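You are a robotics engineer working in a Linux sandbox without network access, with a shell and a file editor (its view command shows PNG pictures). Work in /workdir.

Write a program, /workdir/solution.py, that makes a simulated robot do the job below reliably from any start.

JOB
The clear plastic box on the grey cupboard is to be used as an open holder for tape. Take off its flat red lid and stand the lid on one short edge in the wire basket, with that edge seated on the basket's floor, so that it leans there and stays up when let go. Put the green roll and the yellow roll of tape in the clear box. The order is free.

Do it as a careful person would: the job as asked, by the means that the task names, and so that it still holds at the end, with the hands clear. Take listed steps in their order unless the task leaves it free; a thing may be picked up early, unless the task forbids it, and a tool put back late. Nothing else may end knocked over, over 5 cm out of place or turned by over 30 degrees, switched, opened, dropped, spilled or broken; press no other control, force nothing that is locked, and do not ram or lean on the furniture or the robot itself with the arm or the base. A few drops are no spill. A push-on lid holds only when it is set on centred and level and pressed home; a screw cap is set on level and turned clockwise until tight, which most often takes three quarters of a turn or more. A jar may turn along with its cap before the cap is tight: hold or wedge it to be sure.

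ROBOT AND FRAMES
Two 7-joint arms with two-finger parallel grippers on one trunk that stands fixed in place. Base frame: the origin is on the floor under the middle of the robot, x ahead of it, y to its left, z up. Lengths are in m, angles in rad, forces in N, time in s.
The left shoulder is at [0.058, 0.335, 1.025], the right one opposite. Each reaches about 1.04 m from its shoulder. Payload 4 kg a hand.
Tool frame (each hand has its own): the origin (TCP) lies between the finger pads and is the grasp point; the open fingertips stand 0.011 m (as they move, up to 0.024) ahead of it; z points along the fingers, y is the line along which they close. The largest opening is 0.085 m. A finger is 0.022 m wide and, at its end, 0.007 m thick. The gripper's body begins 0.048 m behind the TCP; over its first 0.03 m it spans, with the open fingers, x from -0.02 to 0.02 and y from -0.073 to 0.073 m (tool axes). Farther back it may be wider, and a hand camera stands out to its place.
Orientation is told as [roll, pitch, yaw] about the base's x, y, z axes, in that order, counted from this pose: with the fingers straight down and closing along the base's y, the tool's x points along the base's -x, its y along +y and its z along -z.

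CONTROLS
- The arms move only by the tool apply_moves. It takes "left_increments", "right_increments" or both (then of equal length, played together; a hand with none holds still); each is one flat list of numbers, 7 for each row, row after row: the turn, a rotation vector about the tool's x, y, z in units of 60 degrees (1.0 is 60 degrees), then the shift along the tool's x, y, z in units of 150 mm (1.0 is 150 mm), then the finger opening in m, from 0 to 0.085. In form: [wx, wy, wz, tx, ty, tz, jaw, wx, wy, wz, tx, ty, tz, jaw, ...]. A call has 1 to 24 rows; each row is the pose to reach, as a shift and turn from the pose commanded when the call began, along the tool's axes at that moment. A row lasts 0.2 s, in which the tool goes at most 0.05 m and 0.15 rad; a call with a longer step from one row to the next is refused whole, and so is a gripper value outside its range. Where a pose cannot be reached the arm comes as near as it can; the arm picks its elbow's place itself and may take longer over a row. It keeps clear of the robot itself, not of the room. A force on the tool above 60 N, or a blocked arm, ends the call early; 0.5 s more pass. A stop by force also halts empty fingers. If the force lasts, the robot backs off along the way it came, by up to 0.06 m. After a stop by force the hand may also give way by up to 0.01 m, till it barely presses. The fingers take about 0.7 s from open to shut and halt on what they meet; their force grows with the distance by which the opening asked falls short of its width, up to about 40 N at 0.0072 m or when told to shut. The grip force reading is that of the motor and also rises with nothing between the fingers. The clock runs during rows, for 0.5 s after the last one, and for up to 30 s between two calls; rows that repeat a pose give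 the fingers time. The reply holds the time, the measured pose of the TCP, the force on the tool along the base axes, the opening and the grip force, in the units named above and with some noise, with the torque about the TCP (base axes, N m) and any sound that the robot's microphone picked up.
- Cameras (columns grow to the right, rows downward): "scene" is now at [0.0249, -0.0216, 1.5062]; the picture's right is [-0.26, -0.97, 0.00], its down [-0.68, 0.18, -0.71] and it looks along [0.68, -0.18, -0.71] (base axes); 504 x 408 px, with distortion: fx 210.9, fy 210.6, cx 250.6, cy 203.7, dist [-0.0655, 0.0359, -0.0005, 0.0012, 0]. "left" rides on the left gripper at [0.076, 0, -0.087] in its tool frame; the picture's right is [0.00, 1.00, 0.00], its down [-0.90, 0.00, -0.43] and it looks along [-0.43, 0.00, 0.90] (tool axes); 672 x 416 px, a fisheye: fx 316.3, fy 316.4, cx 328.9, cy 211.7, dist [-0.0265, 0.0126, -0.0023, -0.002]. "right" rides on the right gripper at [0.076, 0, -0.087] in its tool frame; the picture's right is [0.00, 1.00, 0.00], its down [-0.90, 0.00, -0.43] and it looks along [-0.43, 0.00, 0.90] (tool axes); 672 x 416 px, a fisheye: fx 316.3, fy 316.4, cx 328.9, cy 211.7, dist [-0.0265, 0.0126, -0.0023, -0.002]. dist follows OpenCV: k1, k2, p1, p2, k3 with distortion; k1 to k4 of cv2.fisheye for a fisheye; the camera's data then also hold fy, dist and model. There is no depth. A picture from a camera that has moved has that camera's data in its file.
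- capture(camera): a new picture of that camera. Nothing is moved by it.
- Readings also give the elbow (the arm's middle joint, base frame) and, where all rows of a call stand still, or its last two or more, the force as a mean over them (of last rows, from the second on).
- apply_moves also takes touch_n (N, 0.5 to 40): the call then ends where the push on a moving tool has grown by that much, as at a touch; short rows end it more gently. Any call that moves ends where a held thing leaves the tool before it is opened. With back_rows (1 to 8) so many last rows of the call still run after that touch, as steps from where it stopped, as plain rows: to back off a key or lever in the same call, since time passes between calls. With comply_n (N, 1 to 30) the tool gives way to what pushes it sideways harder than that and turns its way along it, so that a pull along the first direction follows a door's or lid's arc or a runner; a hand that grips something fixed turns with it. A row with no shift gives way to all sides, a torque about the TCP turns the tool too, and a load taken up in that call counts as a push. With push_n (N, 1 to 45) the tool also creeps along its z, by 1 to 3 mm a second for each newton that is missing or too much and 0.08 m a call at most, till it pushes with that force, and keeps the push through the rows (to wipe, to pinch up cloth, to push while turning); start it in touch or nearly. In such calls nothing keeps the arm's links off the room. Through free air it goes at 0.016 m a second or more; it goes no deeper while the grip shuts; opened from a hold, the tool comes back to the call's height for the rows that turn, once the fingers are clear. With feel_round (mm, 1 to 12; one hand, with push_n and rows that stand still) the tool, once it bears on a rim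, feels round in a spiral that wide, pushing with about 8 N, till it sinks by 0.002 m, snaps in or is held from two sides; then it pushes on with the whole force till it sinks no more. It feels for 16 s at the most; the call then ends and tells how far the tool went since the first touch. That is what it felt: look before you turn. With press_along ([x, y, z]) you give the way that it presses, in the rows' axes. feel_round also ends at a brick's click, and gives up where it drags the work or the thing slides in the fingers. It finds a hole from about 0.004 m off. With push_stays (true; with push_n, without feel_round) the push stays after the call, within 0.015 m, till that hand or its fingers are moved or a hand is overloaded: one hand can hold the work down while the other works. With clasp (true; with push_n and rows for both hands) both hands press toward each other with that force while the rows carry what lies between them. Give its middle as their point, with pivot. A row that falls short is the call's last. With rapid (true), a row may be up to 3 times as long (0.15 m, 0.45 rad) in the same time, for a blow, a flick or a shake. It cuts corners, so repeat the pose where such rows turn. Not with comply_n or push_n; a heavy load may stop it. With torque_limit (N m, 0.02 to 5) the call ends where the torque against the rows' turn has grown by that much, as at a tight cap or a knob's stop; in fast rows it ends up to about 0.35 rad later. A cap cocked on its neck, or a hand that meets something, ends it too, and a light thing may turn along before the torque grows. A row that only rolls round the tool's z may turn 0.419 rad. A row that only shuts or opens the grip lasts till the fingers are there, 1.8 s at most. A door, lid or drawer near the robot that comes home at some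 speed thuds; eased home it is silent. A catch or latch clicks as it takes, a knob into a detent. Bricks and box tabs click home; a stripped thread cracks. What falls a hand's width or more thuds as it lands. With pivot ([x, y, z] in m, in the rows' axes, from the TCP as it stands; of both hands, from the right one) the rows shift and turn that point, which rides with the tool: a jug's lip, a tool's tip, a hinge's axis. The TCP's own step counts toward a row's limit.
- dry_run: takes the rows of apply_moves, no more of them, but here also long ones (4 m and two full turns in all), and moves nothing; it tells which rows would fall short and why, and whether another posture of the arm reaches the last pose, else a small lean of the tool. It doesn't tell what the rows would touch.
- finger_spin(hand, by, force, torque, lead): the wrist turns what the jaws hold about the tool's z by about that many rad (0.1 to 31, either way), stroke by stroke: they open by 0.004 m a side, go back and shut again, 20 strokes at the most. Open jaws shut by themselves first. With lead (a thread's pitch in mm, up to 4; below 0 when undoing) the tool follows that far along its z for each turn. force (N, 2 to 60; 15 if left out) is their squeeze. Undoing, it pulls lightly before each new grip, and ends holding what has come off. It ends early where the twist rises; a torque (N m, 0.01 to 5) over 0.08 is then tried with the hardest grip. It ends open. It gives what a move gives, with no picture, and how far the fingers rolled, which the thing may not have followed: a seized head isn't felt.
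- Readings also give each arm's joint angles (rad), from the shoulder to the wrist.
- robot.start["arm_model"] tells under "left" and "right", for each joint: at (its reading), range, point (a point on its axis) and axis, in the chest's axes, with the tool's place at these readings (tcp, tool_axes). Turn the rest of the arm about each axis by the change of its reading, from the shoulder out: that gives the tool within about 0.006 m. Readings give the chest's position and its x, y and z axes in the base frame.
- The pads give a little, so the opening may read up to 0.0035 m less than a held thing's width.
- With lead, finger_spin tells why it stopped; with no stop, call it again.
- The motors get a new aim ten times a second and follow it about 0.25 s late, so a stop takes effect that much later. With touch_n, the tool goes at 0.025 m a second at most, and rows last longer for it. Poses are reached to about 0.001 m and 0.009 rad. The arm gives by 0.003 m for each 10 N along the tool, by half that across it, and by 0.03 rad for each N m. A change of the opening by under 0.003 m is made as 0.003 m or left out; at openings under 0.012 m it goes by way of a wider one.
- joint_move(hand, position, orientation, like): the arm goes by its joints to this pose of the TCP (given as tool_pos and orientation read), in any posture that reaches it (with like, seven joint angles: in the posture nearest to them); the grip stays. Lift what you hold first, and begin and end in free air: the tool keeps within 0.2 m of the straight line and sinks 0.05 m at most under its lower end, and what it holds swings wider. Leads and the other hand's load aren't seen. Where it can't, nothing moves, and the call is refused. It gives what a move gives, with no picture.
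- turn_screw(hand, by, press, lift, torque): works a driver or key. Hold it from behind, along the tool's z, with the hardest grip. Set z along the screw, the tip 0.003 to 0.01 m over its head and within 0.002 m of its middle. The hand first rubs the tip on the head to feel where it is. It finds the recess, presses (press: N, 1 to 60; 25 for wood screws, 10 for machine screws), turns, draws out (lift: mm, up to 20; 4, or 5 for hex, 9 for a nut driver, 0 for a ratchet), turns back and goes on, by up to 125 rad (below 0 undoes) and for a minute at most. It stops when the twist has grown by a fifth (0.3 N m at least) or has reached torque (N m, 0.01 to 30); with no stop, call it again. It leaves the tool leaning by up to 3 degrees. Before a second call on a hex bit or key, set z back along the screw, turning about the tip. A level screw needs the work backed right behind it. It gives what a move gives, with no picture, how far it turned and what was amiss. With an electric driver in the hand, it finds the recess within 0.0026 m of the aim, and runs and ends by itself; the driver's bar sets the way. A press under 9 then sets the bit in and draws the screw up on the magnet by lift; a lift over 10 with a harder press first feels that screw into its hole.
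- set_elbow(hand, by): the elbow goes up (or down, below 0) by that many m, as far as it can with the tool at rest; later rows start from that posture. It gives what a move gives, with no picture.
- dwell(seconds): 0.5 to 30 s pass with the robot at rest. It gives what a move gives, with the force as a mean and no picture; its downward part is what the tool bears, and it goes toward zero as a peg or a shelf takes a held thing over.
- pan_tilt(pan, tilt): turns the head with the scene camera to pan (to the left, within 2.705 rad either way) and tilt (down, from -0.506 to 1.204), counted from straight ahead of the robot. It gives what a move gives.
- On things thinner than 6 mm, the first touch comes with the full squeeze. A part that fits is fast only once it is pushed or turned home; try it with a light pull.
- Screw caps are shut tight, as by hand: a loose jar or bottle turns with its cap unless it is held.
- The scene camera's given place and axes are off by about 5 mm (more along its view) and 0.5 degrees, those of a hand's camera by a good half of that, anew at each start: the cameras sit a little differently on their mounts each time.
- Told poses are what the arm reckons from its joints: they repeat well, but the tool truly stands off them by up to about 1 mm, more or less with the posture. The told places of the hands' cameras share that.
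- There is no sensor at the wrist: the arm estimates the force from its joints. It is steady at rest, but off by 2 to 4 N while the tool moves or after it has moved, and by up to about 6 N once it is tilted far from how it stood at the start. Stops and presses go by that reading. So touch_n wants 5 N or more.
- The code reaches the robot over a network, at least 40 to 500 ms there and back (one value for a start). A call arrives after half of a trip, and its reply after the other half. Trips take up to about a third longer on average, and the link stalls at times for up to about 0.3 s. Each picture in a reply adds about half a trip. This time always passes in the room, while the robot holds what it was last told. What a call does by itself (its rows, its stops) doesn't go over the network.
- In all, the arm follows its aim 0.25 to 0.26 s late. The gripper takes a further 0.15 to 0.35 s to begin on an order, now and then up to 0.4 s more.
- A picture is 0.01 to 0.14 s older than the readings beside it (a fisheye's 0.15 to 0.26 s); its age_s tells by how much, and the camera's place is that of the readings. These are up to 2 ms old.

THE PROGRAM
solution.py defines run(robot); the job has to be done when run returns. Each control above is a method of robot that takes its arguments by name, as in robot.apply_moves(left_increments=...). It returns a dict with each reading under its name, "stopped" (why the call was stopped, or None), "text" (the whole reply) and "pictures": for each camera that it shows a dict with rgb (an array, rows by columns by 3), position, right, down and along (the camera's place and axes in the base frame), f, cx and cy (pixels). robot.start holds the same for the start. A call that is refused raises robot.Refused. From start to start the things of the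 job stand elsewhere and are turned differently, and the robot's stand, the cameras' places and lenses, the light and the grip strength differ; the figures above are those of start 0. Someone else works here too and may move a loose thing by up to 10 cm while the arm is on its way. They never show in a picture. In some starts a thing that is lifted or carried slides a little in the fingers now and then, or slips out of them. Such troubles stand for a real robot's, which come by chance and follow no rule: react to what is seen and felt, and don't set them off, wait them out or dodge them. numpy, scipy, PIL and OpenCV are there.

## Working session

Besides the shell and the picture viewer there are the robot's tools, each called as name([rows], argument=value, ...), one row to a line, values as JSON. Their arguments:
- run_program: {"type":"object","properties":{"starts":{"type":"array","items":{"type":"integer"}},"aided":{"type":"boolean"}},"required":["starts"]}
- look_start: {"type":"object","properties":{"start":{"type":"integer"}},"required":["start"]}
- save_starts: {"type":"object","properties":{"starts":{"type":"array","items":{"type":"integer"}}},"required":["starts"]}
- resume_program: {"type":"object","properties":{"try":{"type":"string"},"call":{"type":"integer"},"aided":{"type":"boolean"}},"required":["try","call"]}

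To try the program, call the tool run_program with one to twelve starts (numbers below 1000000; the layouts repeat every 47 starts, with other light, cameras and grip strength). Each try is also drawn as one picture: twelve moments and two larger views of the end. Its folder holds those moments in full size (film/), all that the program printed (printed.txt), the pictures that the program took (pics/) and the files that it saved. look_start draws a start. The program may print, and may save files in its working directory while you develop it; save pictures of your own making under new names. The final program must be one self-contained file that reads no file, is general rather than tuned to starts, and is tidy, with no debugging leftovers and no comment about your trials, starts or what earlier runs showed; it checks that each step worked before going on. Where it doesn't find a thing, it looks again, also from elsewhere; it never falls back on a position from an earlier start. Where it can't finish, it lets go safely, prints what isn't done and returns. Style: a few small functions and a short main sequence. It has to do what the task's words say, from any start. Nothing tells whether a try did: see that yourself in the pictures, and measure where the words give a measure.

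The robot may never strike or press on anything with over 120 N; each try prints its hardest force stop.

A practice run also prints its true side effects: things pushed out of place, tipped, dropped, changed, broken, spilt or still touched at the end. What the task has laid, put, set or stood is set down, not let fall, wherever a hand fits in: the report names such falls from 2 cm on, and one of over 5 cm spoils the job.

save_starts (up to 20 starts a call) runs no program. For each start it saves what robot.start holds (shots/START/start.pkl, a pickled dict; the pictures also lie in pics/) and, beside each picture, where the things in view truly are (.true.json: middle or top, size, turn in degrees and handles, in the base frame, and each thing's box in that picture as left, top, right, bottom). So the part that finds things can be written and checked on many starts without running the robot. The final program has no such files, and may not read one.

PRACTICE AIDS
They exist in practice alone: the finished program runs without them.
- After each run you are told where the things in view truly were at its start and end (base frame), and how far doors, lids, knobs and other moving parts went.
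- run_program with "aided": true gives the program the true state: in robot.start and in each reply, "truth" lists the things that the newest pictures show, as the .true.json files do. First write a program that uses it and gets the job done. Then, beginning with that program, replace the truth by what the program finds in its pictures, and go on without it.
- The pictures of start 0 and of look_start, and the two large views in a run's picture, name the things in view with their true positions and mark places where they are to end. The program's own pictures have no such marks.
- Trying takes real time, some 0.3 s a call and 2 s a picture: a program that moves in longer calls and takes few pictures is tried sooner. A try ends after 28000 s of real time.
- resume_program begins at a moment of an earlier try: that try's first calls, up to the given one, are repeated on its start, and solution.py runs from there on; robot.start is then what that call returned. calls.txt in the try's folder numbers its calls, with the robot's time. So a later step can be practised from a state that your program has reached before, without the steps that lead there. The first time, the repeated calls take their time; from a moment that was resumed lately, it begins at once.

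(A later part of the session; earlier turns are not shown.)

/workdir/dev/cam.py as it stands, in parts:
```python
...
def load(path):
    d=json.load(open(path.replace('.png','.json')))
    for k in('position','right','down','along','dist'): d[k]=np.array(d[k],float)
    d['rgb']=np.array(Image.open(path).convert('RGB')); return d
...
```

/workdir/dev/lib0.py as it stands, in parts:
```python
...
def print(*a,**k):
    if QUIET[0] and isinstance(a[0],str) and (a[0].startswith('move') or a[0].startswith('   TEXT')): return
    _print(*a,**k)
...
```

```bash
cd /workdir; cat dev/dyn.py; cat dev/path.py; cat dev/e17.py; cat dev/cam.py; cat dev/pr.sh; cat dev/mont.py
```

```text
"""batch rigid-body sim of the lid in the (fixed) basket, mm and s"""
import numpy as np
from scipy.spatial.transform import Rotation as Rot
R00=np.array([[1,0,0],[0,0,-1],[0,1,0.]])
LX,LY,H,FL=57,33.5,32,7
s2=np.sqrt(.5)
def planes(L):
    L=np.array(L,float)
    while len(L)<7: L=np.vstack([L,L[-1]])
    return L
OUT=[[1,0,0,49],[-1,0,0,49],[0,-1,0,0],[s2,-s2,0,19*s2],[-s2,-s2,0,19*s2]]
BODY=planes(OUT+[[0,0,-1,0],[0,0,1,17]])
PLATE=planes(OUT+[[0,0,-1,0],[0,0,1,7]])
FLAP=planes([[1,0,0,25],[-1,0,0,25],[0,-1,0,.5],[0,1,0,2],[0,0,-1,-6],[0,0,1,28]])
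def skirt(i,j,k):
    o=np.array(OUT[i],float); inner=-o; inner[3]+=2
    return planes([o,inner,OUT[j],OUT[k],[0,0,-1,0],[0,0,1,17]])
SK=[skirt(0,3,3),skirt(1,4,4),skirt(3,0,2),skirt(4,1,2)]
def pairs():
    P=[]
    rim=[([-LX-5,LY,H],[LX+5,LY,H]),([-LX-5,-LY,H],[LX+5,-LY,H]),([LX,-LY-5,H],[LX,LY+5,H])]
    for s in rim: P+=[(s,0,BODY),(s,0,FLAP)]
    for s in[([0,36,30],[0,30,58.5]),([0,-36,30],[0,-30,58.5]),([0,-30,58.5],[0,30,58.5])]:
        P+=[(s,1.6,q) for q in[PLATE]+SK]
    return np.array([p[0][0] for p in P],float),np.array([p[0][1] for p in P],float),np.array([p[1] for p in P],float),np.array([p[2] for p in P])
SA,SB,SR,PL=pairs()
NAMES=['y+','y+flap','y-','y-flap','end','endflap']+[f'{a}:{b}' for a in('post+','post-','bar') for b in('plate','sk+','sk-','ch+','ch-')]
LP=np.array([[s*19,0,c] for s in(1,-1) for c in(0,17)]+[[s*25,-.5,c] for s in(1,-1) for c in(6,28)],float)
NAMES+=[f'{w}:v{i}' for w in('floor','xwall','ywall') for i in range(8)]
COM=np.array([0,85,6.5]); INERT=np.array([2600.,850.,3350.])
def pose(X):
    X=np.atleast_2d(X); R=Rot.from_euler('ZXY',np.radians(X[:,3:6])).as_matrix()@R00
    return X[:,:3]+R@COM,R
def unpose(c,R): return np.column_stack([c-R@COM,np.degrees(Rot.from_matrix(R@R00.T).as_euler('ZXY'))])
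def contacts(c,R):
    """gap, point, normal (force direction on the lid), world"""
    t=c-R@COM
    A=np.einsum('nsj,njk->nsk',SA[None]-t[:,None],R); D=np.einsum('sj,njk->nsk',SB-SA,R)
    al=np.einsum('nsk,spk->nsp',A,PL[...,:3])-PL[...,3]; be=np.einsum('nsk,spk->nsp',D,PL[...,:3])+1e-9
    bi=np.where(be>0,be,np.nan)[...,:,None]; bj=np.where(be<=0,be,np.nan)[...,None,:]
    w=-bj/(bi-bj); val=w*al[...,:,None]+(1-w)*al[...,None,:]
    val=np.nan_to_num(val,nan=-1e9).reshape(*al.shape[:2],-1); k=val.argmax(-1); i,j=k//7,k%7
    g=lambda a,i:np.take_along_axis(a,i[...,None],-1)[...,0]
    b1,b2,a1,a2=g(be,i),g(be,j),g(al,i),g(al,j); den=np.where(np.abs(b1-b2)<1e-12,1e-12,b1-b2)
    u=(a2-a1)/den; w=(-b2/den)[...,None]; S=np.arange(len(SA))[None]
    n=w*PL[S,i,:3]+(1-w)*PL[S,j,:3]
    uc=np.clip(u,0,1); f=al+be*uc[...,None]; m=f.argmax(-1); d=f.max(-1)
    end=(uc!=u)|(np.linalg.norm(n,axis=-1)<0.05)
    n=np.where(end[...,None],PL[S,m,:3],n); nn=np.linalg.norm(n,axis=-1)
    d=d/nn-SR; n=-np.einsum('njk,nsk->nsj',R,n/nn[...,None])
    p=SA+uc[...,None]*(SB-SA)+n*SR[:,None]
    W=t[:,None]+np.einsum('njk,vk->nvj',R,LP); N=len(c)
    low=np.where(W[...,2]<H-1,0,50.)
    nx=np.zeros((N,8,3)); nx[...,0]=-np.sign(W[...,0]); ny=np.zeros((N,8,3)); ny[...,1]=-np.sign(W[...,1]); nz=np.zeros((N,8,3)); nz[...,2]=1
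    return (np.concatenate([d,W[...,2]-FL,LX-np.abs(W[...,0])+low,LY-np.abs(W[...,1])+low],1),np.concatenate([p,W,W,W],1),np.concatenate([n,nz,nx,ny],1))
def simulate(X,mu,T=0.8,dt=4e-4,hold=0.0,damp=3.0):
    """hold: time for which the orientation is kept while it sinks (frictionless sideways)"""
    c,R=pose(X); N=len(c); v=np.zeros((N,3)); om=np.zeros((N,3)); k=1.5e5; cd=120.
    mu=np.broadcast_to(mu,(N,))[:,None]; st=None
    for it in range(int((T+hold)/dt)):
        held=it*dt<hold
        if it%2==0:
            d,p,n=contacts(c,R); r=p-c[:,None]
            if st is None: st=np.zeros_like(p)
        vp=v[:,None]+np.cross(om[:,None],r); vn=(vp*n).sum(-1)
        if it%2: d=d+vn*dt
        fn=np.where((d<0)&(d>-2.5),np.maximum(-k*d-cd*vn,0),0)
        vt=vp-vn[...,None]*n; st=st+vt*dt; st-=n*(st*n).sum(-1)[...,None]
        ft=-k*0.6*st-cd*0.5*vt; lim=(0 if held else mu)*fn; m=np.linalg.norm(ft,axis=-1)+1e-9; sc=np.minimum(1,lim/m)
        ft*=sc[...,None]; st=np.where((sc<1)[...,None],-ft/(k*0.6),st)
        F=fn[...,None]*n+ft; Fs=F.sum(1); Fs[:,2]-=9810; tau=np.cross(r,F).sum(1)
        v=(v+dt*Fs)*(1-dt*(80 if held else damp))
        if not held:
            om=(om+dt*np.einsum('njk,nk->nj',R,np.einsum('nj,njk->nk',tau,R)/INERT))*(1-dt*damp)
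        dead=R[:,2,1]<0.45; v[dead]=0; om[dead]=0
        c=c+v*dt; R=Rot.from_rotvec(om*dt).as_matrix()@R
    W=(c-R@COM)[:,None]+np.einsum('njk,vk->nvj',R,LP)
    return dict(X=unpose(c,R),ok=(R[:,2,1]>0.46)&(np.linalg.norm(om,axis=1)<0.15),gap=W[...,2].min(1)-FL,tilt=np.degrees(np.arccos(R[:,2,1])),fn=fn,com=c,
                gap2=np.maximum(W[:,LP[:,0]>0,2].min(1),W[:,LP[:,0]<0,2].min(1))-FL)
def describe(o,i): return f"{o['X'][i].round(1)} gap {o['gap'][i]:.1f}/{o['gap2'][i]:.1f} tilt {o['tilt'][i]:.0f} com {o['com'][i].round(0)} "+' '.join(f"{NAMES[j]}={o['fn'][i,j]/9810:.2f}" for j in np.nonzero(o['fn'][i]>50)[0])
import sys; sys.path.insert(0,'dev')
from dyn import *
np.set_printoptions(suppress=True,linewidth=220)
def plan(F,seed=0):
    F=np.array(F,float); rng=np.random.default_rng(seed)
    def score(S,M):
        P=np.vstack([np.linspace(S,M,30),np.linspace(M,F,16)[1:-1]]); d=contacts(*pose(P))[0].min(1)
        want=np.r_[np.linspace(7,2.0,30),np.linspace(2.0,0,16)[1:-1]]
        return np.sum(np.maximum(want-d,0)**2)+0.002*np.sum((M-F)[3:]**2)+0.002*np.sum((S-M)[3:]**2),d
    M=F.copy(); M[2]+=3; S=M.copy(); S[2]=70; S[4]=M[4]=min(F[4],10); S[0]-=10; M[0]-=5
    best=score(S,M)[0]
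    for it in range(2500):
        s=2 if it<1200 else 0.6
        S2=S+rng.normal(0,s,6)*(rng.random(6)<0.3); S2[2]=70; M2=M+rng.normal(0,s,6)*(rng.random(6)<0.3)
        v=score(S2,M2)[0]
        if v<best: best,S,M=v,S2,M2
    return S,M,F,score(S,M)[1]
if __name__=='__main__':
    for F in eval(sys.argv[1]):
        S,M,F,d=plan(F); print([S.round(1).tolist(),M.round(1).tolist(),F.tolist()],',  #',d[::5].round(1))
def lid_level(t,sign=1):
    c=np.array(t['centre']); c[2]=t['foot_top_z'][1]; u=hdir(np.radians(t['yaw']))*sign
    return c-0.085*u,np.column_stack([np.cross(u,-UP),u,-UP])
def rel(L,T): return L[1].T@(T[0]-L[0]),L[1].T@T[1]
def lid_from(T,G):
    R=T[1]@G[1].T; return T[0]-R@G[0],R
def run(robot):
    b=Bot(robot); b.jaw={'left':0.0,'right':0.0}
    T=show(b,cam='left')
    a=np.radians(T['lid']['yaw']); u=hdir(a)
    L=lid_level(T['lid']); GL=rel(L,b.pose('left'))
    b.move('right',jaw=0.085,hold=1)
    b.move('right',b.cmd['right'][0]-0.07*u+0.02*UP,v=0.01)
    b.move('right',b.cmd['right'][0]-0.1*u+0.15*UP)
    b.move('left',b.cmd['left'][0]+0.12*UP)
    L=(np.array([0.42,0.0,1.05]),np.column_stack([[0,1,0],[1,0,0],[0,0,-1.]]))
    b.move('left',*tool_for(L,GL)); T=show(b,cam='left')
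    L=lid_from(b.pose('left'),GL)
    GR=(np.array([-0.049+0.024-0.0237,0.125,0.0085]),frame([1,0,0],[0,1,0]))
    p,R=tool_for(L,GR)
    goto(b,'right',p-0.08*R[:,2],R,[(p,R)])
    b.move('right',p-0.05*R[:,2],R,jaw=0.04); b.snap('right')
    b.move('right',p,R,v=0.01); b.move('right',jaw=0.0,hold=2); show(b,cam='right')
    b.move('left',jaw=0.04,hold=2); p,R=b.cmd['left']; b.move('left',p-0.06*R[:,2]); T=show(b,cam='left'); show(b,cam='right')
    G=rel(L,b.pose('right')); print('G',G[0].round(4).tolist(),G[1].round(4).tolist())
    print('pred centre',(L[0]+L[1]@[0,0.085,0.0085]).round(4))
    b.move('left',*look_pose([0.5,0.0,1.04],[0.2,-1,0.3],0.22,[1,0,0])); b.snap('left')
    b.move('left',*look_pose([0.5,0.0,1.04],[0.0,-0.5,0.9],0.2,[1,0,0])); b.snap('left')
import numpy as np, json, cv2
from PIL import Image
def load(path):
    d=json.load(open(path.replace('.png','.json')))
    for k in('position','right','down','along','dist'): d[k]=np.array(d[k],float)
    d['rgb']=np.array(Image.open(path).convert('RGB')); return d
def project(c,P):
    P=np.asarray(P,float); Q=(P-c['position'])@np.column_stack([c['right'],c['down'],c['along']])
    x,y,z=Q[...,0],Q[...,1],Q[...,2]; k=c['dist']
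    if c['model']=='fisheye':
        r=np.hypot(x,y)+1e-12; t=np.arctan2(r,z); s=t*(1+k[0]*t**2+k[1]*t**4+k[2]*t**6+k[3]*t**8)/r
        a,b=x*s,y*s
    else:
        x=x/z;y=y/z;r2=x*x+y*y;s=1+k[0]*r2+k[1]*r2**2+k[4]*r2**3
        a=x*s+2*k[2]*x*y+k[3]*(r2+2*x*x); b=y*s+k[2]*(r2+2*y*y)+2*k[3]*x*y
    return np.stack([c['f']*a+c['cx'],c['fy']*b+c['cy']],-1)
def rays(c,uv):
    uv=np.asarray(uv,float).reshape(-1,2); a=(uv[:,0]-c['cx'])/c['f']; b=(uv[:,1]-c['cy'])/c['fy']; k=c['dist']
    if c['model']=='fisheye':
        td=np.hypot(a,b)+1e-12; t=td.copy()
        for _ in range(8): t=td/(1+k[0]*t**2+k[1]*t**4+k[2]*t**6+k[3]*t**8)
        d=np.stack([a/td*np.sin(t),b/td*np.sin(t),np.cos(t)],-1)
    else:
        K=np.array([[c['f'],0,c['cx']],[0,c['fy'],c['cy']],[0,0,1]])
        q=cv2.undistortPoints(uv.reshape(-1,1,2),K,k).reshape(-1,2); d=np.column_stack([q,np.ones(len(q))]); d/=np.linalg.norm(d,axis=1)[:,None]
    return d@np.array([c['right'],c['down'],c['along']])
def ortho(c,o,ex,ey,w,h,res):
    xs=np.arange(-w/2,w/2,res); ys=np.arange(h/2,-h/2,-res)
    P=np.array(o)+xs[None,:,None]*np.array(ex)+ys[:,None,None]*np.array(ey)
    uv=project(c,P).astype(np.float32)
    return cv2.remap(c['rgb'],uv[...,0],uv[...,1],cv2.INTER_CUBIC)
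def grid(im,w,h,res,step=0.01):
    im=im.copy()
    for x in np.arange(-int(w/2/step),int(w/2/step)+1)*step:
        i=int(round((x+w/2)/res)); cv2.line(im,(i,0),(i,8),(255,255,0),1); cv2.putText(im,f'{x*1000:.0f}',(i-8,20),0,0.33,(255,255,0))
    for y in np.arange(-int(h/2/step),int(h/2/step)+1)*step:
        j=int(round((h/2-y)/res)); cv2.line(im,(0,j),(8,j),(255,255,0),1); cv2.putText(im,f'{y*1000:.0f}',(10,j+4),0,0.33,(255,255,0))
        for x in np.arange(-int(w/2/step),int(w/2/step)+1)*step:
            cv2.circle(im,(int(round((x+w/2)/res)),j),1,(0,255,255),-1)
    return im
def hdir(a): return np.array([np.cos(a),np.sin(a),0.])
#!/bin/bash
grep -v "TEXT" $1/printed.txt | sed 's/\[0.162, 0.09, 0.061\]//; s/\[0.17, 0.098, 0.017\]//; s/\[0.124, 0.077, 0.06\]//; s/ q=.*//; s/ {}//; s/stop=None//' | cut -c1-220
import sys
from PIL import Image
def mont(files,out,cols=2,scale=1):
    ims=[Image.open(f).convert('RGB') for f in files]
    w=max(i.width for i in ims); h=max(i.height for i in ims)
    w2,h2=int(w*scale),int(h*scale)
    rows=(len(ims)+cols-1)//cols
    M=Image.new('RGB',(w2*cols,h2*rows))
    for k,i in enumerate(ims): M.paste(i.resize((int(i.width*scale),int(i.height*scale)),Image.LANCZOS),((k%cols)*w2,(k//cols)*h2))
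    M.save(out)
if __name__=='__main__':
    mont(sys.argv[4:],sys.argv[1],int(sys.argv[2]),float(sys.argv[3]))
```

View /workdir/start0/pics/000_scene.png

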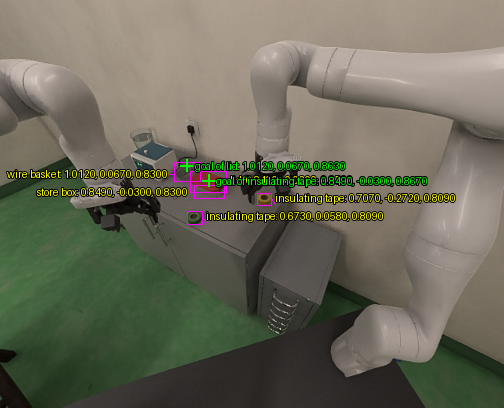

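```bash
cd /workdir; ls shots/0 shots/0/pics; cat shots/0/pics/000_scene.true.json | head -c 5000; echo; cat ls_true.py; ls runs; ls runs/026*; python3 - <<'E'
import pickle
s=pickle.load(open('shots/0/start.pkl','rb'))
print(s.keys()); print(s['arm_model']); print(s['text'][:3000])
E
```

```text
shots/0:
pics
start.pkl

shots/0/pics:
000_left.json
000_left.png
000_left.true.json
000_right.json
000_right.png
000_right.true.json
000_scene.json
000_scene.png
000_scene.true.json
{"time_s": 0.0, "things": [{"name": "store box", "centre": [0.849, -0.03, 0.83], "size": [0.162, 0.09, 0.061], "yaw": 45.0, "tilt": 0, "foot_top_z": [0.8, 0.861], "box": [194, 185, 224, 198]}, {"name": "lid", "centre": [0.849, -0.03, 0.859], "size": [0.17, 0.098, 0.017], "yaw": 45.0, "tilt": 0, "foot_top_z": [0.851, 0.868], "box": [190, 171, 226, 192]}, {"name": "wire basket", "centre": [1.012, 0.067, 0.83], "size": [0.124, 0.077, 0.06], "yaw": 124.0, "tilt": 0, "foot_top_z": [0.8, 0.86], "box": [174, 162, 200, 181]}, {"name": "insulating tape", "centre": [0.673, 0.058, 0.809], "size": [0.062, 0.062, 0.019], "yaw": -8.0, "tilt": 0, "foot_top_z": [0.8, 0.819], "box": [187, 211, 202, 224]}, {"name": "insulating tape", "centre": [0.707, -0.272, 0.809], "size": [0.062, 0.062, 0.019], "yaw": -174.0, "tilt": 0, "foot_top_z": [0.8, 0.819], "box": [257, 193, 271, 205]}]}
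import json,pickle,glob,sys
import numpy as np
for s in sorted(int(p.split('/')[1]) for p in glob.glob('shots/*')):
    th={}
    for c in ['scene','left','right']:
        for t in json.load(open(f'shots/{s}/pics/000_{c}.true.json'))['things']:
            th[(t['name'],tuple(t['centre']))]=t
    d=pickle.load(open(f'shots/{s}/start.pkl','rb'))
    print(s,'head',d['head pan, tilt'],'L',d['left_tool_pos'],'R',d['right_tool_pos'],'chest',d['chest position'])
    for k,t in th.items():
        print('    ',{a:b for a,b in t.items() if a not in ('box','tilt')}.values())
003_start0
004_start27
005_start20
006_start20
007_start13
008_start13
009_start20
010_start13
011_start13
012_start13
013_start13
014_start13
015_start27
016_start27
017_start27
018_start27
019_start13
020_start13
021_start13
022_start13
023_start13
024_start13
025_start13
026_start13
calls.txt
film
film.png
pics
printed.txt
solution.py
dict_keys(['stopped', 'text', 't', 'left_tool_pos', 'left_orientation', 'left_wrist_force', 'left_ft_torque', 'left_grip_width', 'left_gripper_force', 'left_joint angles', 'left_elbow', 'right_tool_pos', 'right_orientation', 'right_wrist_force', 'right_ft_torque', 'right_grip_width', 'right_gripper_force', 'right_joint angles', 'right_elbow', 'chest position', 'chest axes', 'head pan, tilt', 'pictures', 'arm_model'])
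{'left': {'at': [-0.29234, 0.35203, -1.00723, 1.43326, 0.29706, 1.51582, 2.43857], 'range': [[-3.05433, 3.05433], [-2.19911, 2.19911], [-3.05433, 3.05433], [0.03491, 2.53073], [-3.05433, 3.05433], [-2.04204, 2.04204], [-3.05433, 3.05433]], 'point': [[0.06, 0.33, -0.1284], [0.0585, 0.3351, 0.0], [0.1261, 0.3622, 0.1975], [0.1917, 0.3783, 0.3968], [0.3467, 0.2392, 0.3875], [0.4273, 0.1707, 0.3818], [0.4275, 0.1705, 0.2143]], 'axis': [[0.0, 0.0, -1.0], [-0.2882, 0.9576, 0.0], [0.3301, 0.0993, 0.9387], [0.6059, 0.7402, -0.2914], [0.7622, -0.6451, -0.0537], [0.646, 0.7633, 0.0009], [0.0016, -0.0002, -1.0]], 'slides': [False, False, False, False, False, False, False], 'tcp': [0.4277, 0.1705, 0.0723], 'tool_axes': [[-1.0, -0.0006, -0.0016], [-0.0006, 1.0, -0.0002], [0.0016, -0.0002, -1.0]]}, 'right': {'at': [-0.41766, 0.39968, -1.21004, 1.42716, 0.37053, 1.56696, 2.37923], 'range': [[-3.05433, 3.05433], [-2.19911, 2.19911], [-3.05433, 3.05433], [0.03491, 2.53073], [-3.05433, 3.05433], [-2.04204, 2.04204], [-3.05433, 3.05433]], 'point': [[0.06, -0.33, -0.1284], [0.0578, -0.3349, 0.0], [0.1301, -0.374, 0.1938], [0.2008, -0.4029, 0.3899], [0.3469, -0.2541, 0.3914], [0.4231, -0.1805, 0.391], [0.4227, -0.1802, 0.2235]], 'axis': [[0.0, 0.0, 1.0], [0.4057, 0.914, 0.0], [-0.3557, 0.1579, -0.9212], [-0.6446, 0.6723, 0.3641], [-0.7207, -0.6932, 0.004], [-0.6932, 0.7207, 0.0021], [0.0016, -0.0014, 1.0]], 'slides': [False, False, False, False, False, False, False], 'tcp': [0.4225, -0.18, 0.0815], 'tool_axes': [[-1.0, -0.0036, 0.0016], [-0.0036, 1.0, 0.0014], [-0.0016, 0.0014, -1.0]]}}
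t: 0.0
left_tool_pos: [0.4276, 0.1706, 1.0972]
left_orientation: [0.0, -0.002, 0.002]
left_wrist_force: [0.0, 0.0, 0.0]
left_ft_torque: [0.0, 0.0, 0.0]
left_grip_width: 0.0853
left_gripper_force: 0.1
left_joint angles: [-0.291, 0.353, -1.007, 1.433, 0.297, 1.515, 2.438]
left_elbow: [0.1909, 0.3781, 1.422]
right_tool_pos: [0.4226, -0.1799, 1.1062]
right_orientation: [0.002, 0.002, 0.003]
right_wrist_force: [0.0, 0.0, 0.0]
right_ft_torque: [0.0, 0.0, 0.0]
right_grip_width: 0.0853
right_gripper_force: 0.0
right_joint angles: [-0.417, 0.4, -1.21, 1.428, 0.37, 1.567, 2.379]
right_elbow: [0.2008, -0.4029, 1.4152]
chest position: [-0.0, -0.0, 1.025]
chest axes: [[1.0, 0.0005, 0.0], [-0.0005, 1.0, 0.0], [0.0, 0.0, 1.0]]
head pan, tilt: [-0.26, 0.787]
```

```bash
cd /workdir; ls runs/026_start13/pics runs/025_start13/pics; bash dev/pr.sh runs/026_start13 | head -80; cat dev/fit2.py; cat dev/srch2.py
```

```text
runs/025_start13/pics:
067_left.json
067_left.png
081_left.json
081_left.png
089_left.json
089_left.png
091_right.json
091_right.png
094_left.json
094_left.png

runs/026_start13/pics:
068_left.json
068_left.png
084_left.json
084_left.png
107_left.json
107_left.png
129_left.json
129_left.png
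151_left.json
151_left.png
172_left.json
172_left.png
194_left.json
194_left.png
POSE [49.0, -3.5, 24.6, -119.0, 28.0, 9.0]
  regauge 0.7 [-0.0466  0.1275  0.0088]
  at F c [ 1.  6. 95.] tilt 28 yaw 172.0 foot [0.809, 0.98] bk [0.875, 0.008, 0.83] 135.0 0 [-0.3 -0.4 -1. ]
  -2   c [ 1.  6. 94.] tilt 28 yaw 172.0 foot [0.809, 0.979] bk [0.875, 0.008, 0.83] 135.0 0 [-0.3 -0.9  1.8]
  jaw 0.021 c [ 1.  8. 93.] tilt 29 yaw 167.0 foot [0.81, 0.976] bk [0.875, 0.009, 0.83] 135.0 0
  jaw 0.03 c [-1.  9. 92.] tilt 31 yaw 164.0 foot [0.811, 0.972] bk [0.875, 0.009, 0.83] 135.0 0
  jaw 0.045 c [-4. 12. 90.] tilt 35 yaw 161.0 foot [0.812, 0.967] bk [0.875, 0.009, 0.83] 135.0 0
  jaw 0.06 c [-5. 13. 88.] tilt 38 yaw 159.0 foot [0.814, 0.962] bk [0.875, 0.009, 0.83] 135.0 0
  jaw 0.075 c [-5. 13. 88.] tilt 38 yaw 159.0 foot [0.814, 0.962] bk [0.875, 0.009, 0.83] 135.0 0
  dwell c [-5. 13. 88.] tilt 38 yaw 159.0 foot [0.814, 0.962] bk [0.875, 0.009, 0.83] 135.0 0
POSE [48.0, -8.0, 25.0, -119.0, 32.0, 4.0]
  regauge 4.8 [-0.0392  0.1328  0.0088]
  at F c [-1. 11. 92.] tilt 32 yaw 159.0 foot [0.813, 0.972] bk [0.875, 0.007, 0.83] 134.0 0 [-0.3  1.2  2.2]
  -2   c [-1. 11. 91.] tilt 32 yaw 159.0 foot [0.812, 0.97] bk [0.875, 0.007, 0.83] 134.0 0 [-0.5  0.9  3.8]
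  jaw 0.021 c [-1. 12. 90.] tilt 34 yaw 158.0 foot [0.812, 0.968] bk [0.875, 0.007, 0.83] 134.0 0
  jaw 0.03 c [-2. 13. 89.] tilt 36 yaw 156.0 foot [0.813, 0.965] bk [0.875, 0.007, 0.83] 134.0 0
  jaw 0.045 c [-4. 14. 88.] tilt 39 yaw 155.0 foot [0.816, 0.959] bk [0.875, 0.007, 0.83] 134.0 0
  jaw 0.06 c [-7. 15. 86.] tilt 42 yaw 155.0 foot [0.817, 0.955] bk [0.875, 0.007, 0.83] 134.0 0
  jaw 0.075 c [-7. 15. 86.] tilt 42 yaw 155.0 foot [0.817, 0.955] bk [0.875, 0.007, 0.83] 134.0 0
  dwell c [-7. 15. 86.] tilt 42 yaw 155.0 foot [0.817, 0.955] bk [0.875, 0.007, 0.83] 134.0 0
POSE [38.0, -13.4, 20.7, -121.0, 9.0, -10.0]
  regauge -1.3 [-0.0378  0.1437  0.0023]
  at F c [ 32.   9. 103.] tilt 7 yaw 90.0 foot [0.81, 0.995] bk [0.874, -0.002, 0.83] 129.0 0 [0.  1.  0.7]
  -2   c [ 30.   9. 101.] tilt 7 yaw 91.0 foot [0.808, 0.994] bk [0.873, -0.001, 0.83] 128.0 0 [-0.5  0.6  0.3]
  jaw 0.021 c [ 30.   9. 101.] tilt 6 yaw 91.0 foot [0.808, 0.993] bk [0.873, -0.001, 0.83] 128.0 0
  jaw 0.03 c [ 30.   9. 101.] tilt 6 yaw 91.0 foot [0.808, 0.993] bk [0.873, -0.001, 0.83] 128.0 0
  jaw 0.045 c [ 30.   9. 101.] tilt 6 yaw 91.0 foot [0.808, 0.993] bk [0.873, -0.001, 0.83] 128.0 0
  jaw 0.06 c [ 30.   9. 101.] tilt 6 yaw 91.0 foot [0.808, 0.993] bk [0.873, -0.001, 0.83] 128.0 0
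  jaw 0.075 c [ 30.   9. 101.] tilt 6 yaw 91.0 foot [0.808, 0.993] bk [0.873, -0.001, 0.83] 128.0 0
  dwell c [ 30.   9. 101.] tilt 6 yaw 91.0 foot [0.808, 0.993] bk [0.873, -0.001, 0.83] 128.0 0
POSE [54.4, 2.7, 22.9, -100.0, 15.4, 7.4]
  regauge 0.6 [-0.0379  0.144   0.0024]
  at F c [ 23.  -3. 102.] tilt 12 yaw 202.0 foot [0.811, 0.993] bk [0.873, -0.001, 0.83] 128.0 0 [ 2.2  0.8 -0.4]
  -2   c [ 24.  -3. 101.] tilt 12 yaw 202.0 foot [0.81, 0.991] bk [0.873, -0.002, 0.83] 128.0 0 [1.3 0.5 1.4]
  jaw 0.021 c [ 23.  -3. 100.] tilt 13 yaw 199.0 foot [0.81, 0.991] bk [0.873, -0.002, 0.83] 128.0 0
  jaw 0.03 c [ 20.  -2. 100.] tilt 15 yaw 194.0 foot [0.81, 0.99] bk [0.873, -0.002, 0.83] 128.0 0
  jaw 0.045 c [17. -1. 99.] tilt 18 yaw 189.0 foot [0.81, 0.988] bk [0.873, -0.002, 0.83] 128.0 0
  jaw 0.06 c [13.  1. 98.] tilt 21 yaw 184.0 foot [0.811, 0.986] bk [0.873, -0.002, 0.83] 128.0 0
  jaw 0.075 c [10.  3. 96.] tilt 24 yaw 178.0 foot [0.811, 0.982] bk [0.873, -0.002, 0.83] 128.0 0
  dwell c [10.  3. 96.] tilt 24 yaw 178.0 foot [0.811, 0.982] bk [0.873, -0.002, 0.83] 128.0 0
POSE [33.6, -12.2, 18.9, -121.7, -1.0, -11.0]
  regauge 3.9 [-0.0321  0.1465  0.0011]
  at F c [ 40.   6. 103.] tilt -3 yaw 40.0 foot [0.81, 0.995] bk [0.875, -0.003, 0.83] 127.0 0 [0.  2.9 1. ]
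  -2   c [ 39.   6. 102.] tilt -3 yaw 41.0 foot [0.809, 0.994] bk [0.874, -0.003, 0.83] 126.0 0 [-0.4  2.1  1.1]
  jaw 0.021 c [ 39.   3. 100.] tilt -5 yaw 30.0 foot [0.808, 0.991] bk [0.874, -0.003, 0.83] 126.0 0
  jaw 0.03 c [ 41.   1. 100.] tilt -7 yaw 21.0 foot [0.808, 0.991] bk [0.874, -0.003, 0.83] 126.0 0
  jaw 0.045 c [44. -1. 99.] tilt -10 yaw 8.0 foot [0.808, 0.99] bk [0.874, -0.003, 0.83] 126.0 0
  jaw 0.06 c [47. -2. 98.] tilt -13 yaw 1.0 foot [0.808, 0.989] bk [0.874, -0.003, 0.83] 126.0 0
  jaw 0.075 c [51. -3. 97.] tilt -17 yaw 358.0 foot [0.807, 0.987] bk [0.874, -0.003, 0.83] 126.0 0
  dwell c [51. -3. 97.] tilt -17 yaw 358.0 foot [0.807, 0.987] bk [0.874, -0.003, 0.83] 126.0 0
POSE [29.7, 5.9, 15.5, -123.4, -29.0, 3.0]
  regauge -6.2 [-0.0442  0.1438  0.0045]
  at F c [ 58. -25.  94.] tilt -31 yaw 315.0 foot [0.814, 0.974] bk [0.866, -0.009, 0.83] 126.0 0 [2.2 2.8 0.1]
  -2   c [ 58. -25.  94.] tilt -31 yaw 315.0 foot [0.814, 0.974] bk [0.866, -0.009, 0.83] 126.0 0 [1.9 4.1 1.3]
  jaw 0.021 c [ 58. -25.  93.] tilt -33 yaw 316.0 foot [0.814, 0.972] bk [0.866, -0.01, 0.83] 126.0 0
  jaw 0.03 c [ 61. -25.  92.] tilt -34 yaw 317.0 foot [0.815, 0.969] bk [0.866, -0.01, 0.83] 126.0 0
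  jaw 0.045 c [ 63. -26.  90.] tilt -38 yaw 318.0 foot [0.815, 0.964] bk [0.866, -0.01, 0.83] 126.0 0
  jaw 0.06 c [ 65. -26.  87.] tilt -41 yaw 320.0 foot [0.816, 0.959] bk [0.866, -0.01, 0.83] 126.0 0
  jaw 0.075 c [ 67. -27.  85.] tilt -43 yaw 323.0 foot [0.817, 0.953] bk [0.866, -0.01, 0.83] 126.0 0
  dwell c [ 67. -27.  85.] tilt -43 yaw 323.0 foot [0.817, 0.953] bk [0.866, -0.01, 0.83] 126.0 0
   STOP None err 0.014 0.031 [0.435, 1.307, -0.752, 1.136, -0.552, -1.262, 1.44]
   STOP None err 0.0139 0.038 [0.403, 1.21, -0.81, 1.189, -0.621, -1.299, 1.466]
import numpy as np, sys
from scipy.optimize import minimize
from scipy.spatial.transform import Rotation as Rot
# lid frame (mm): a along short edge, b along long axis from the foot edge, c thickness (0 top face, 17 skirt edge)
R00=np.array([[1,0,0],[0,0,-1],[0,1,0.]])
def seg(p,q,n): return np.linspace(p,q,n)
LX,LY,H,FL=57,33.5,32,7
def basket():
    P=[]
    for o in(0,5):
        L,W=LX+o,LY+o
        P+=[seg([-L,W,H],[L,W,H],120),seg([-L,-W,H],[L,-W,H],120),seg([L,-W,H],[L,W,H],70),seg([-L,-W,H],[-L,W,H],70)]
    P=np.vstack(P); r=np.zeros(len(P))
    Q=np.vstack([seg([0,36,30],[0,30,58.5],30),seg([0,-36,30],[0,-30,58.5],30),seg([0,-30,58.5],[0,30,58.5],60)])
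    return np.vstack([P,Q]),np.r_[r,np.full(len(Q),1.6)]
B,BR=basket()
def sdf(Q):
    a=np.abs(Q[:,0]); b=np.abs(Q[:,1]-85); c=Q[:,2]
    body=np.max([a-49,b-85,(a+b-104)/np.sqrt(2),-c,c-17],0)
    flap=np.max([a-25,b-85.5,83-b,6-c,c-28],0)
    return np.minimum(body,flap)
LP=np.array([[s*a,b,c] for s in(1,-1) for a,b in((19,0),(49,30)) for c in(0,17)]+[[s*25,-.5,c] for s in(1,-1) for c in(6,28)],float)
def pose(x): return Rot.from_euler('ZXY',np.radians(x[3:6])).as_matrix()@R00, np.array(x[:3],float)
def parts(x,cl=0.0):
    R,t=pose(x); d=sdf((B-t)@R)-BR
    W=LP@R.T+t
    ins=np.maximum(np.abs(W[:,0])-LX,np.abs(W[:,1])-LY)
    wall=np.minimum(ins+cl,H-W[:,2]+cl)
    foot=np.maximum(np.abs(t[0])-LX,abs(t[1])-LY)
    pen=np.sum(np.minimum(d-cl,0)**2)+np.sum(np.minimum(W[:,2]-FL,0)**2)+np.sum(np.maximum(wall,0)**2)+max(foot,0)**2
    hl=W[LP[:,0]>0,2].min()-FL; hr=W[LP[:,0]<0,2].min()-FL
    return pen,hl,hr,np.degrees(np.arccos(R[2,1])),np.degrees(np.arcsin(R[2,0])),d.min(),t+R@[0,85,7]
def solve(x0,mode,lean,cl=0):
    def f(x,w):
        pen,hl,hr,tilt,*_=parts(x,cl)
        return (min(hl,hr)+0.1*max(hl,hr) if mode=='low' else max(hl,hr))+w*pen+max(0,tilt-lean)**2
    x=np.array(x0,float)
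    for w in(0.05,1,10):
        x=minimize(f,x,args=(w,),method='Nelder-Mead',options=dict(maxfev=600,initial_simplex=x+np.vstack([np.zeros(6),np.eye(6)*(5 if w<1 else 1.5)]))).x
    return f(x,10),x,parts(x,cl)
if __name__=='__main__':
    np.set_printoptions(suppress=True,linewidth=200)
    rng=np.random.default_rng(0)
    for mode in sys.argv[1:]:
      for lean in(5,15,25,35,45):
        res=[]
        for k in range(20):
            x0=[rng.uniform(15,45),rng.uniform(-15,15),15,rng.choice([50,-130])+rng.uniform(-30,30),rng.uniform(-lean,lean),rng.uniform(-lean,lean)]
            res.append(solve(x0,mode,lean))
        res.sort(key=lambda r:r[0])
        seen=[]
        for r in res:
            if any(np.abs(r[1][3:]-s).max()<12 for s in seen): continue
            seen.append(r[1][3:]); print(mode,lean,round(r[0],1),r[1].round(1),np.round(r[2][:-1],1),r[2][-1].round(0),flush=True)
            if len(seen)==3: break
import sys,pickle,time; sys.path.insert(0,'dev')
from dyn import *
np.set_printoptions(suppress=True,linewidth=220)
def gap(X):
    c,R=pose(X); return ((c-R@COM)[:,None]+np.einsum('njk,vk->nvj',R,LP))[...,2].min(1)-FL
def sink(X,rng,turn=0.0):
    X=X.copy(); N=len(X)
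    for it in range(400):
        s=2.5 if it<120 else 0.8 if it<300 else 0.25
        Y=X+np.column_stack([rng.normal(0,1.0,(N,2)),rng.normal(-0.3,0.4,N),rng.normal(0,turn,(N,3))])*s
        ok=(contacts(*pose(Y))[0].min(1)>0)&(Y[:,2]<X[:,2]+0.1*s); X[ok]=Y[ok]
    return X
if __name__=='__main__':
    seed=int(sys.argv[1]); rng=np.random.default_rng(seed); N=60000
    X=np.column_stack([rng.uniform(-5,55,N),rng.uniform(-28,28,N),rng.uniform(20,40,N),rng.choice([0,-180],N)+rng.uniform(40,90,N),rng.uniform(-45,45,N),rng.uniform(-45,45,N)])
    X=np.vstack([x[(contacts(*pose(x))[0].min(1)>0)&(gap(x)<21)] for x in np.array_split(X,30)])[:3000]; print(len(X)); t=time.time()
    X=np.vstack([sink(x,rng,0.25) for x in np.array_split(X,6)]); g=gap(X); print(time.time()-t,np.histogram(g,[-1,1,3,5,7,9,12,20])[0])
    X=X[g<8.5]; pickle.dump(X,open(f'/tmp/deep_{seed}.pkl','wb'))
    for mu in(0.4,0.7):
        o=simulate(X,mu,T=1.2); o['X0']=X; pickle.dump(o,open(f'/tmp/dyn2_{seed}_{mu}.pkl','wb')); print('mu',mu,len(X),time.time()-t,o['ok'].sum())
        for i in [i for i in np.argsort(o['gap']) if o['ok'][i]][:16]: print(X[i].round(0),'->',describe(o,i))
```

```bash
cd /workdir; python3 - <<'E'
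import json,pickle,glob
import numpy as np
rows=[]
for s in range(34):
    th={}
    for c in ['scene','left','right']:
        for t in json.load(open(f'shots/{s}/pics/000_{c}.true.json'))['things']:
            th[(t['name'],tuple(t['centre']))]=t
    T=list(th.values())
    b=[t for t in T if t['name'] in('store box','lid')]; k=[t for t in T if t['name']=='wire basket']; r=[t for t in T if 'tape' in t['name']]
    if not b: print(s,'no box'); continue
    b=b[0]; a=np.radians(b['yaw']); u=np.array([np.cos(a),np.sin(a)]); n=np.array([u[1],-u[0]])
    f=lambda t:(np.array([u,n])@(np.array(t['centre'][:2])-b['centre'][:2])).round(3).tolist()
    print(s,b['centre'][:2],b['yaw'],'| bk',[(t['centre'][:2],f(t),(t['yaw']-b['yaw'])%180) for t in k],'| rolls',[f(t) for t in r], [t['name'] for t in T if t['name'] not in('store box','lid','wire basket','insulating tape')])
E
```

```text
0 [0.849, -0.03] 45.0 | bk [([1.012, 0.067], [0.184, 0.047], 79.0)] | rolls [[-0.062, -0.187], [-0.272, 0.071]] []
1 [0.623, 0.523] 90.0 | bk [([0.757, 0.665], [0.142, 0.134], 94.0)] | rolls [[0.068, -0.185], [-0.145, -0.04]] ['buffed ring', 'buffed ring', 'buffed ring', 'cleaner timer dial']
2 [0.777, -0.028] 41.0 | bk [([0.961, 0.015], [0.167, 0.088], 53.0)] | rolls [[-0.088, -0.138], [-0.252, -0.075]] []
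3 [0.826, -0.099] 40.0 | bk [([1.002, -0.139], [0.109, 0.144], 177.0)] | rolls [[0.028, -0.136], [-0.319, -0.105]] []
4 [0.835, 0.049] 48.0 | bk [([0.91, 0.183], [0.15, -0.034], 0.0)] | rolls [[0.013, -0.118], [-0.111, -0.184]] []
5 [0.818, -0.073] 41.0 | bk [([0.97, -0.127], [0.079, 0.14], 116.0)] | rolls [[0.025, -0.154], [-0.298, -0.002]] []
6 [0.741, 0.055] 50.0 | bk [([0.857, 0.014], [0.043, 0.115], 177.0)] | rolls [[-0.128, 0.038], [-0.223, -0.103]] []
7 [0.8, -0.098] 39.0 | bk [([0.922, -0.018], [0.145, 0.015], 90.0)] | rolls [[-0.072, -0.159], [-0.199, -0.172]] []
8 [0.838, 0.06] 50.0 | bk [([0.973, 0.013], [0.051, 0.134], 135.0)] | rolls [[0.022, -0.139], [-0.153, 0.096]] []
9 [0.756, 0.041] 50.0 | bk [([0.828, 0.177], [0.15, -0.032], 0.0)] | rolls [[0.048, 0.106], [-0.264, -0.187]] ['buffed ring']
10 [0.845, 0.071] 51.0 | bk [([0.914, 0.208], [0.15, -0.033], 0.0)] | rolls [[-0.171, -0.033], [-0.151, -0.152]] []
11 [0.806, -0.094] 42.0 | bk [([0.896, 0.031], [0.151, -0.033], 0.0)] | rolls [[0.124, -0.188], [-0.162, -0.011]] []
12 [0.8, 0.043] 47.0 | bk [([0.926, 0.137], [0.155, 0.028], 82.0)] | rolls [[-0.101, -0.134], [-0.315, -0.027]] []
13 [0.78, -0.094] 43.0 | bk [([0.876, 0.01], [0.141, -0.011], 93.0)] | rolls [[-0.128, -0.104], [-0.247, -0.081]] []
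14 [0.798, 0.0] 47.0 | bk [([0.877, 0.132], [0.15, -0.032], 0.0)] | rolls [[-0.159, -0.098], [-0.31, 0.02]] []
15 [0.798, 0.026] 46.0 | bk [([0.871, 0.351], [0.284, -0.173], 23.0)] | rolls [[-0.208, -0.053], [0.003, -0.132]] []
16 [0.66, 0.537] 86.0 | bk [([0.809, 0.659], [0.132, 0.14], 141.0)] | rolls [[-0.098, -0.123], [-0.307, -0.082]] ['buffed ring', 'buffed ring', 'buffed ring', 'cleaner timer dial']
17 [0.752, -0.121] 39.0 | bk [([0.98, -0.152], [0.158, 0.168], 172.0)] | rolls [[0.175, -0.015], [-0.141, -0.069]] []
18 [0.813, 0.024] 50.0 | bk [([0.93, -0.053], [0.016, 0.139], 164.0)] | rolls [[-0.177, -0.183], [-0.159, 0.09]] []
19 [0.838, -0.029] 42.0 | bk [([0.927, 0.097], [0.15, -0.034], 0.0)] | rolls [[-0.164, -0.005], [-0.217, -0.144]] []
20 [0.825, -0.137] 38.0 | bk [([0.754, -0.003], [0.027, -0.149], 98.0)] | rolls [[-0.077, -0.149], [-0.168, -0.162]] []
21 [0.801, -0.045] 43.0 | bk [([0.996, -0.08], [0.119, 0.159], 28.0)] | rolls [[0.133, -0.032], [-0.142, -0.185]] []
22 [0.802, 0.086] 49.0 | bk [([0.876, 0.22], [0.15, -0.032], 0.0)] | rolls [[0.132, 0.069], [-0.269, -0.158]] []
23 [0.768, -0.086] 40.0 | bk [([0.901, -0.168], [0.049, 0.148], 64.0)] | rolls [[0.006, -0.191], [-0.264, -0.168]] []
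24 [0.757, -0.022] 47.0 | bk [([0.875, 0.09], [0.162, 0.01], 80.0)] | rolls [[0.029, -0.116], [-0.214, -0.065]] []
25 [0.815, -0.124] 39.0 | bk [([0.96, -0.007], [0.186, 0.0], 86.0)] | rolls [[0.038, -0.155], [-0.249, -0.039]] []
26 [0.796, -0.047] 45.0 | bk [([1.001, -0.031], [0.156, 0.134], 154.0)] | rolls [[-0.045, -0.115], [-0.281, -0.074]] []
27 [0.789, 0.114] 51.0 | bk [([0.701, 0.223], [0.029, -0.137], 68.0)] | rolls [[0.205, -0.19], [-0.208, 0.036]] []
28 [0.798, -0.003] 45.0 | bk [([0.954, 0.079], [0.168, 0.052], 65.0)] | rolls [[-0.199, -0.159], [-0.236, -0.044]] []
29 [0.796, -0.129] 40.0 | bk [([0.916, -0.202], [0.045, 0.133], 67.0)] | rolls [[-0.035, -0.103], [-0.142, 0.056]] []
30 [0.831, -0.104] 40.0 | bk [([0.926, 0.017], [0.151, -0.032], 0.0)] | rolls [[-0.098, -0.165], [-0.23, -0.101]] []
31 [0.837, -0.013] 44.0 | bk [([0.936, -0.096], [0.014, 0.128], 26.0)] | rolls [[-0.098, -0.116], [-0.278, -0.029]] []
32 [0.831, 0.002] 44.0 | bk [([1.014, 0.034], [0.154, 0.104], 93.0)] | rolls [[0.129, -0.048], [-0.256, -0.132]] []
33 [0.757, 0.033] 49.0 | bk [([0.883, -0.031], [0.034, 0.137], 29.0)] | rolls [[-0.092, -0.145], [-0.312, 0.013]] []
```

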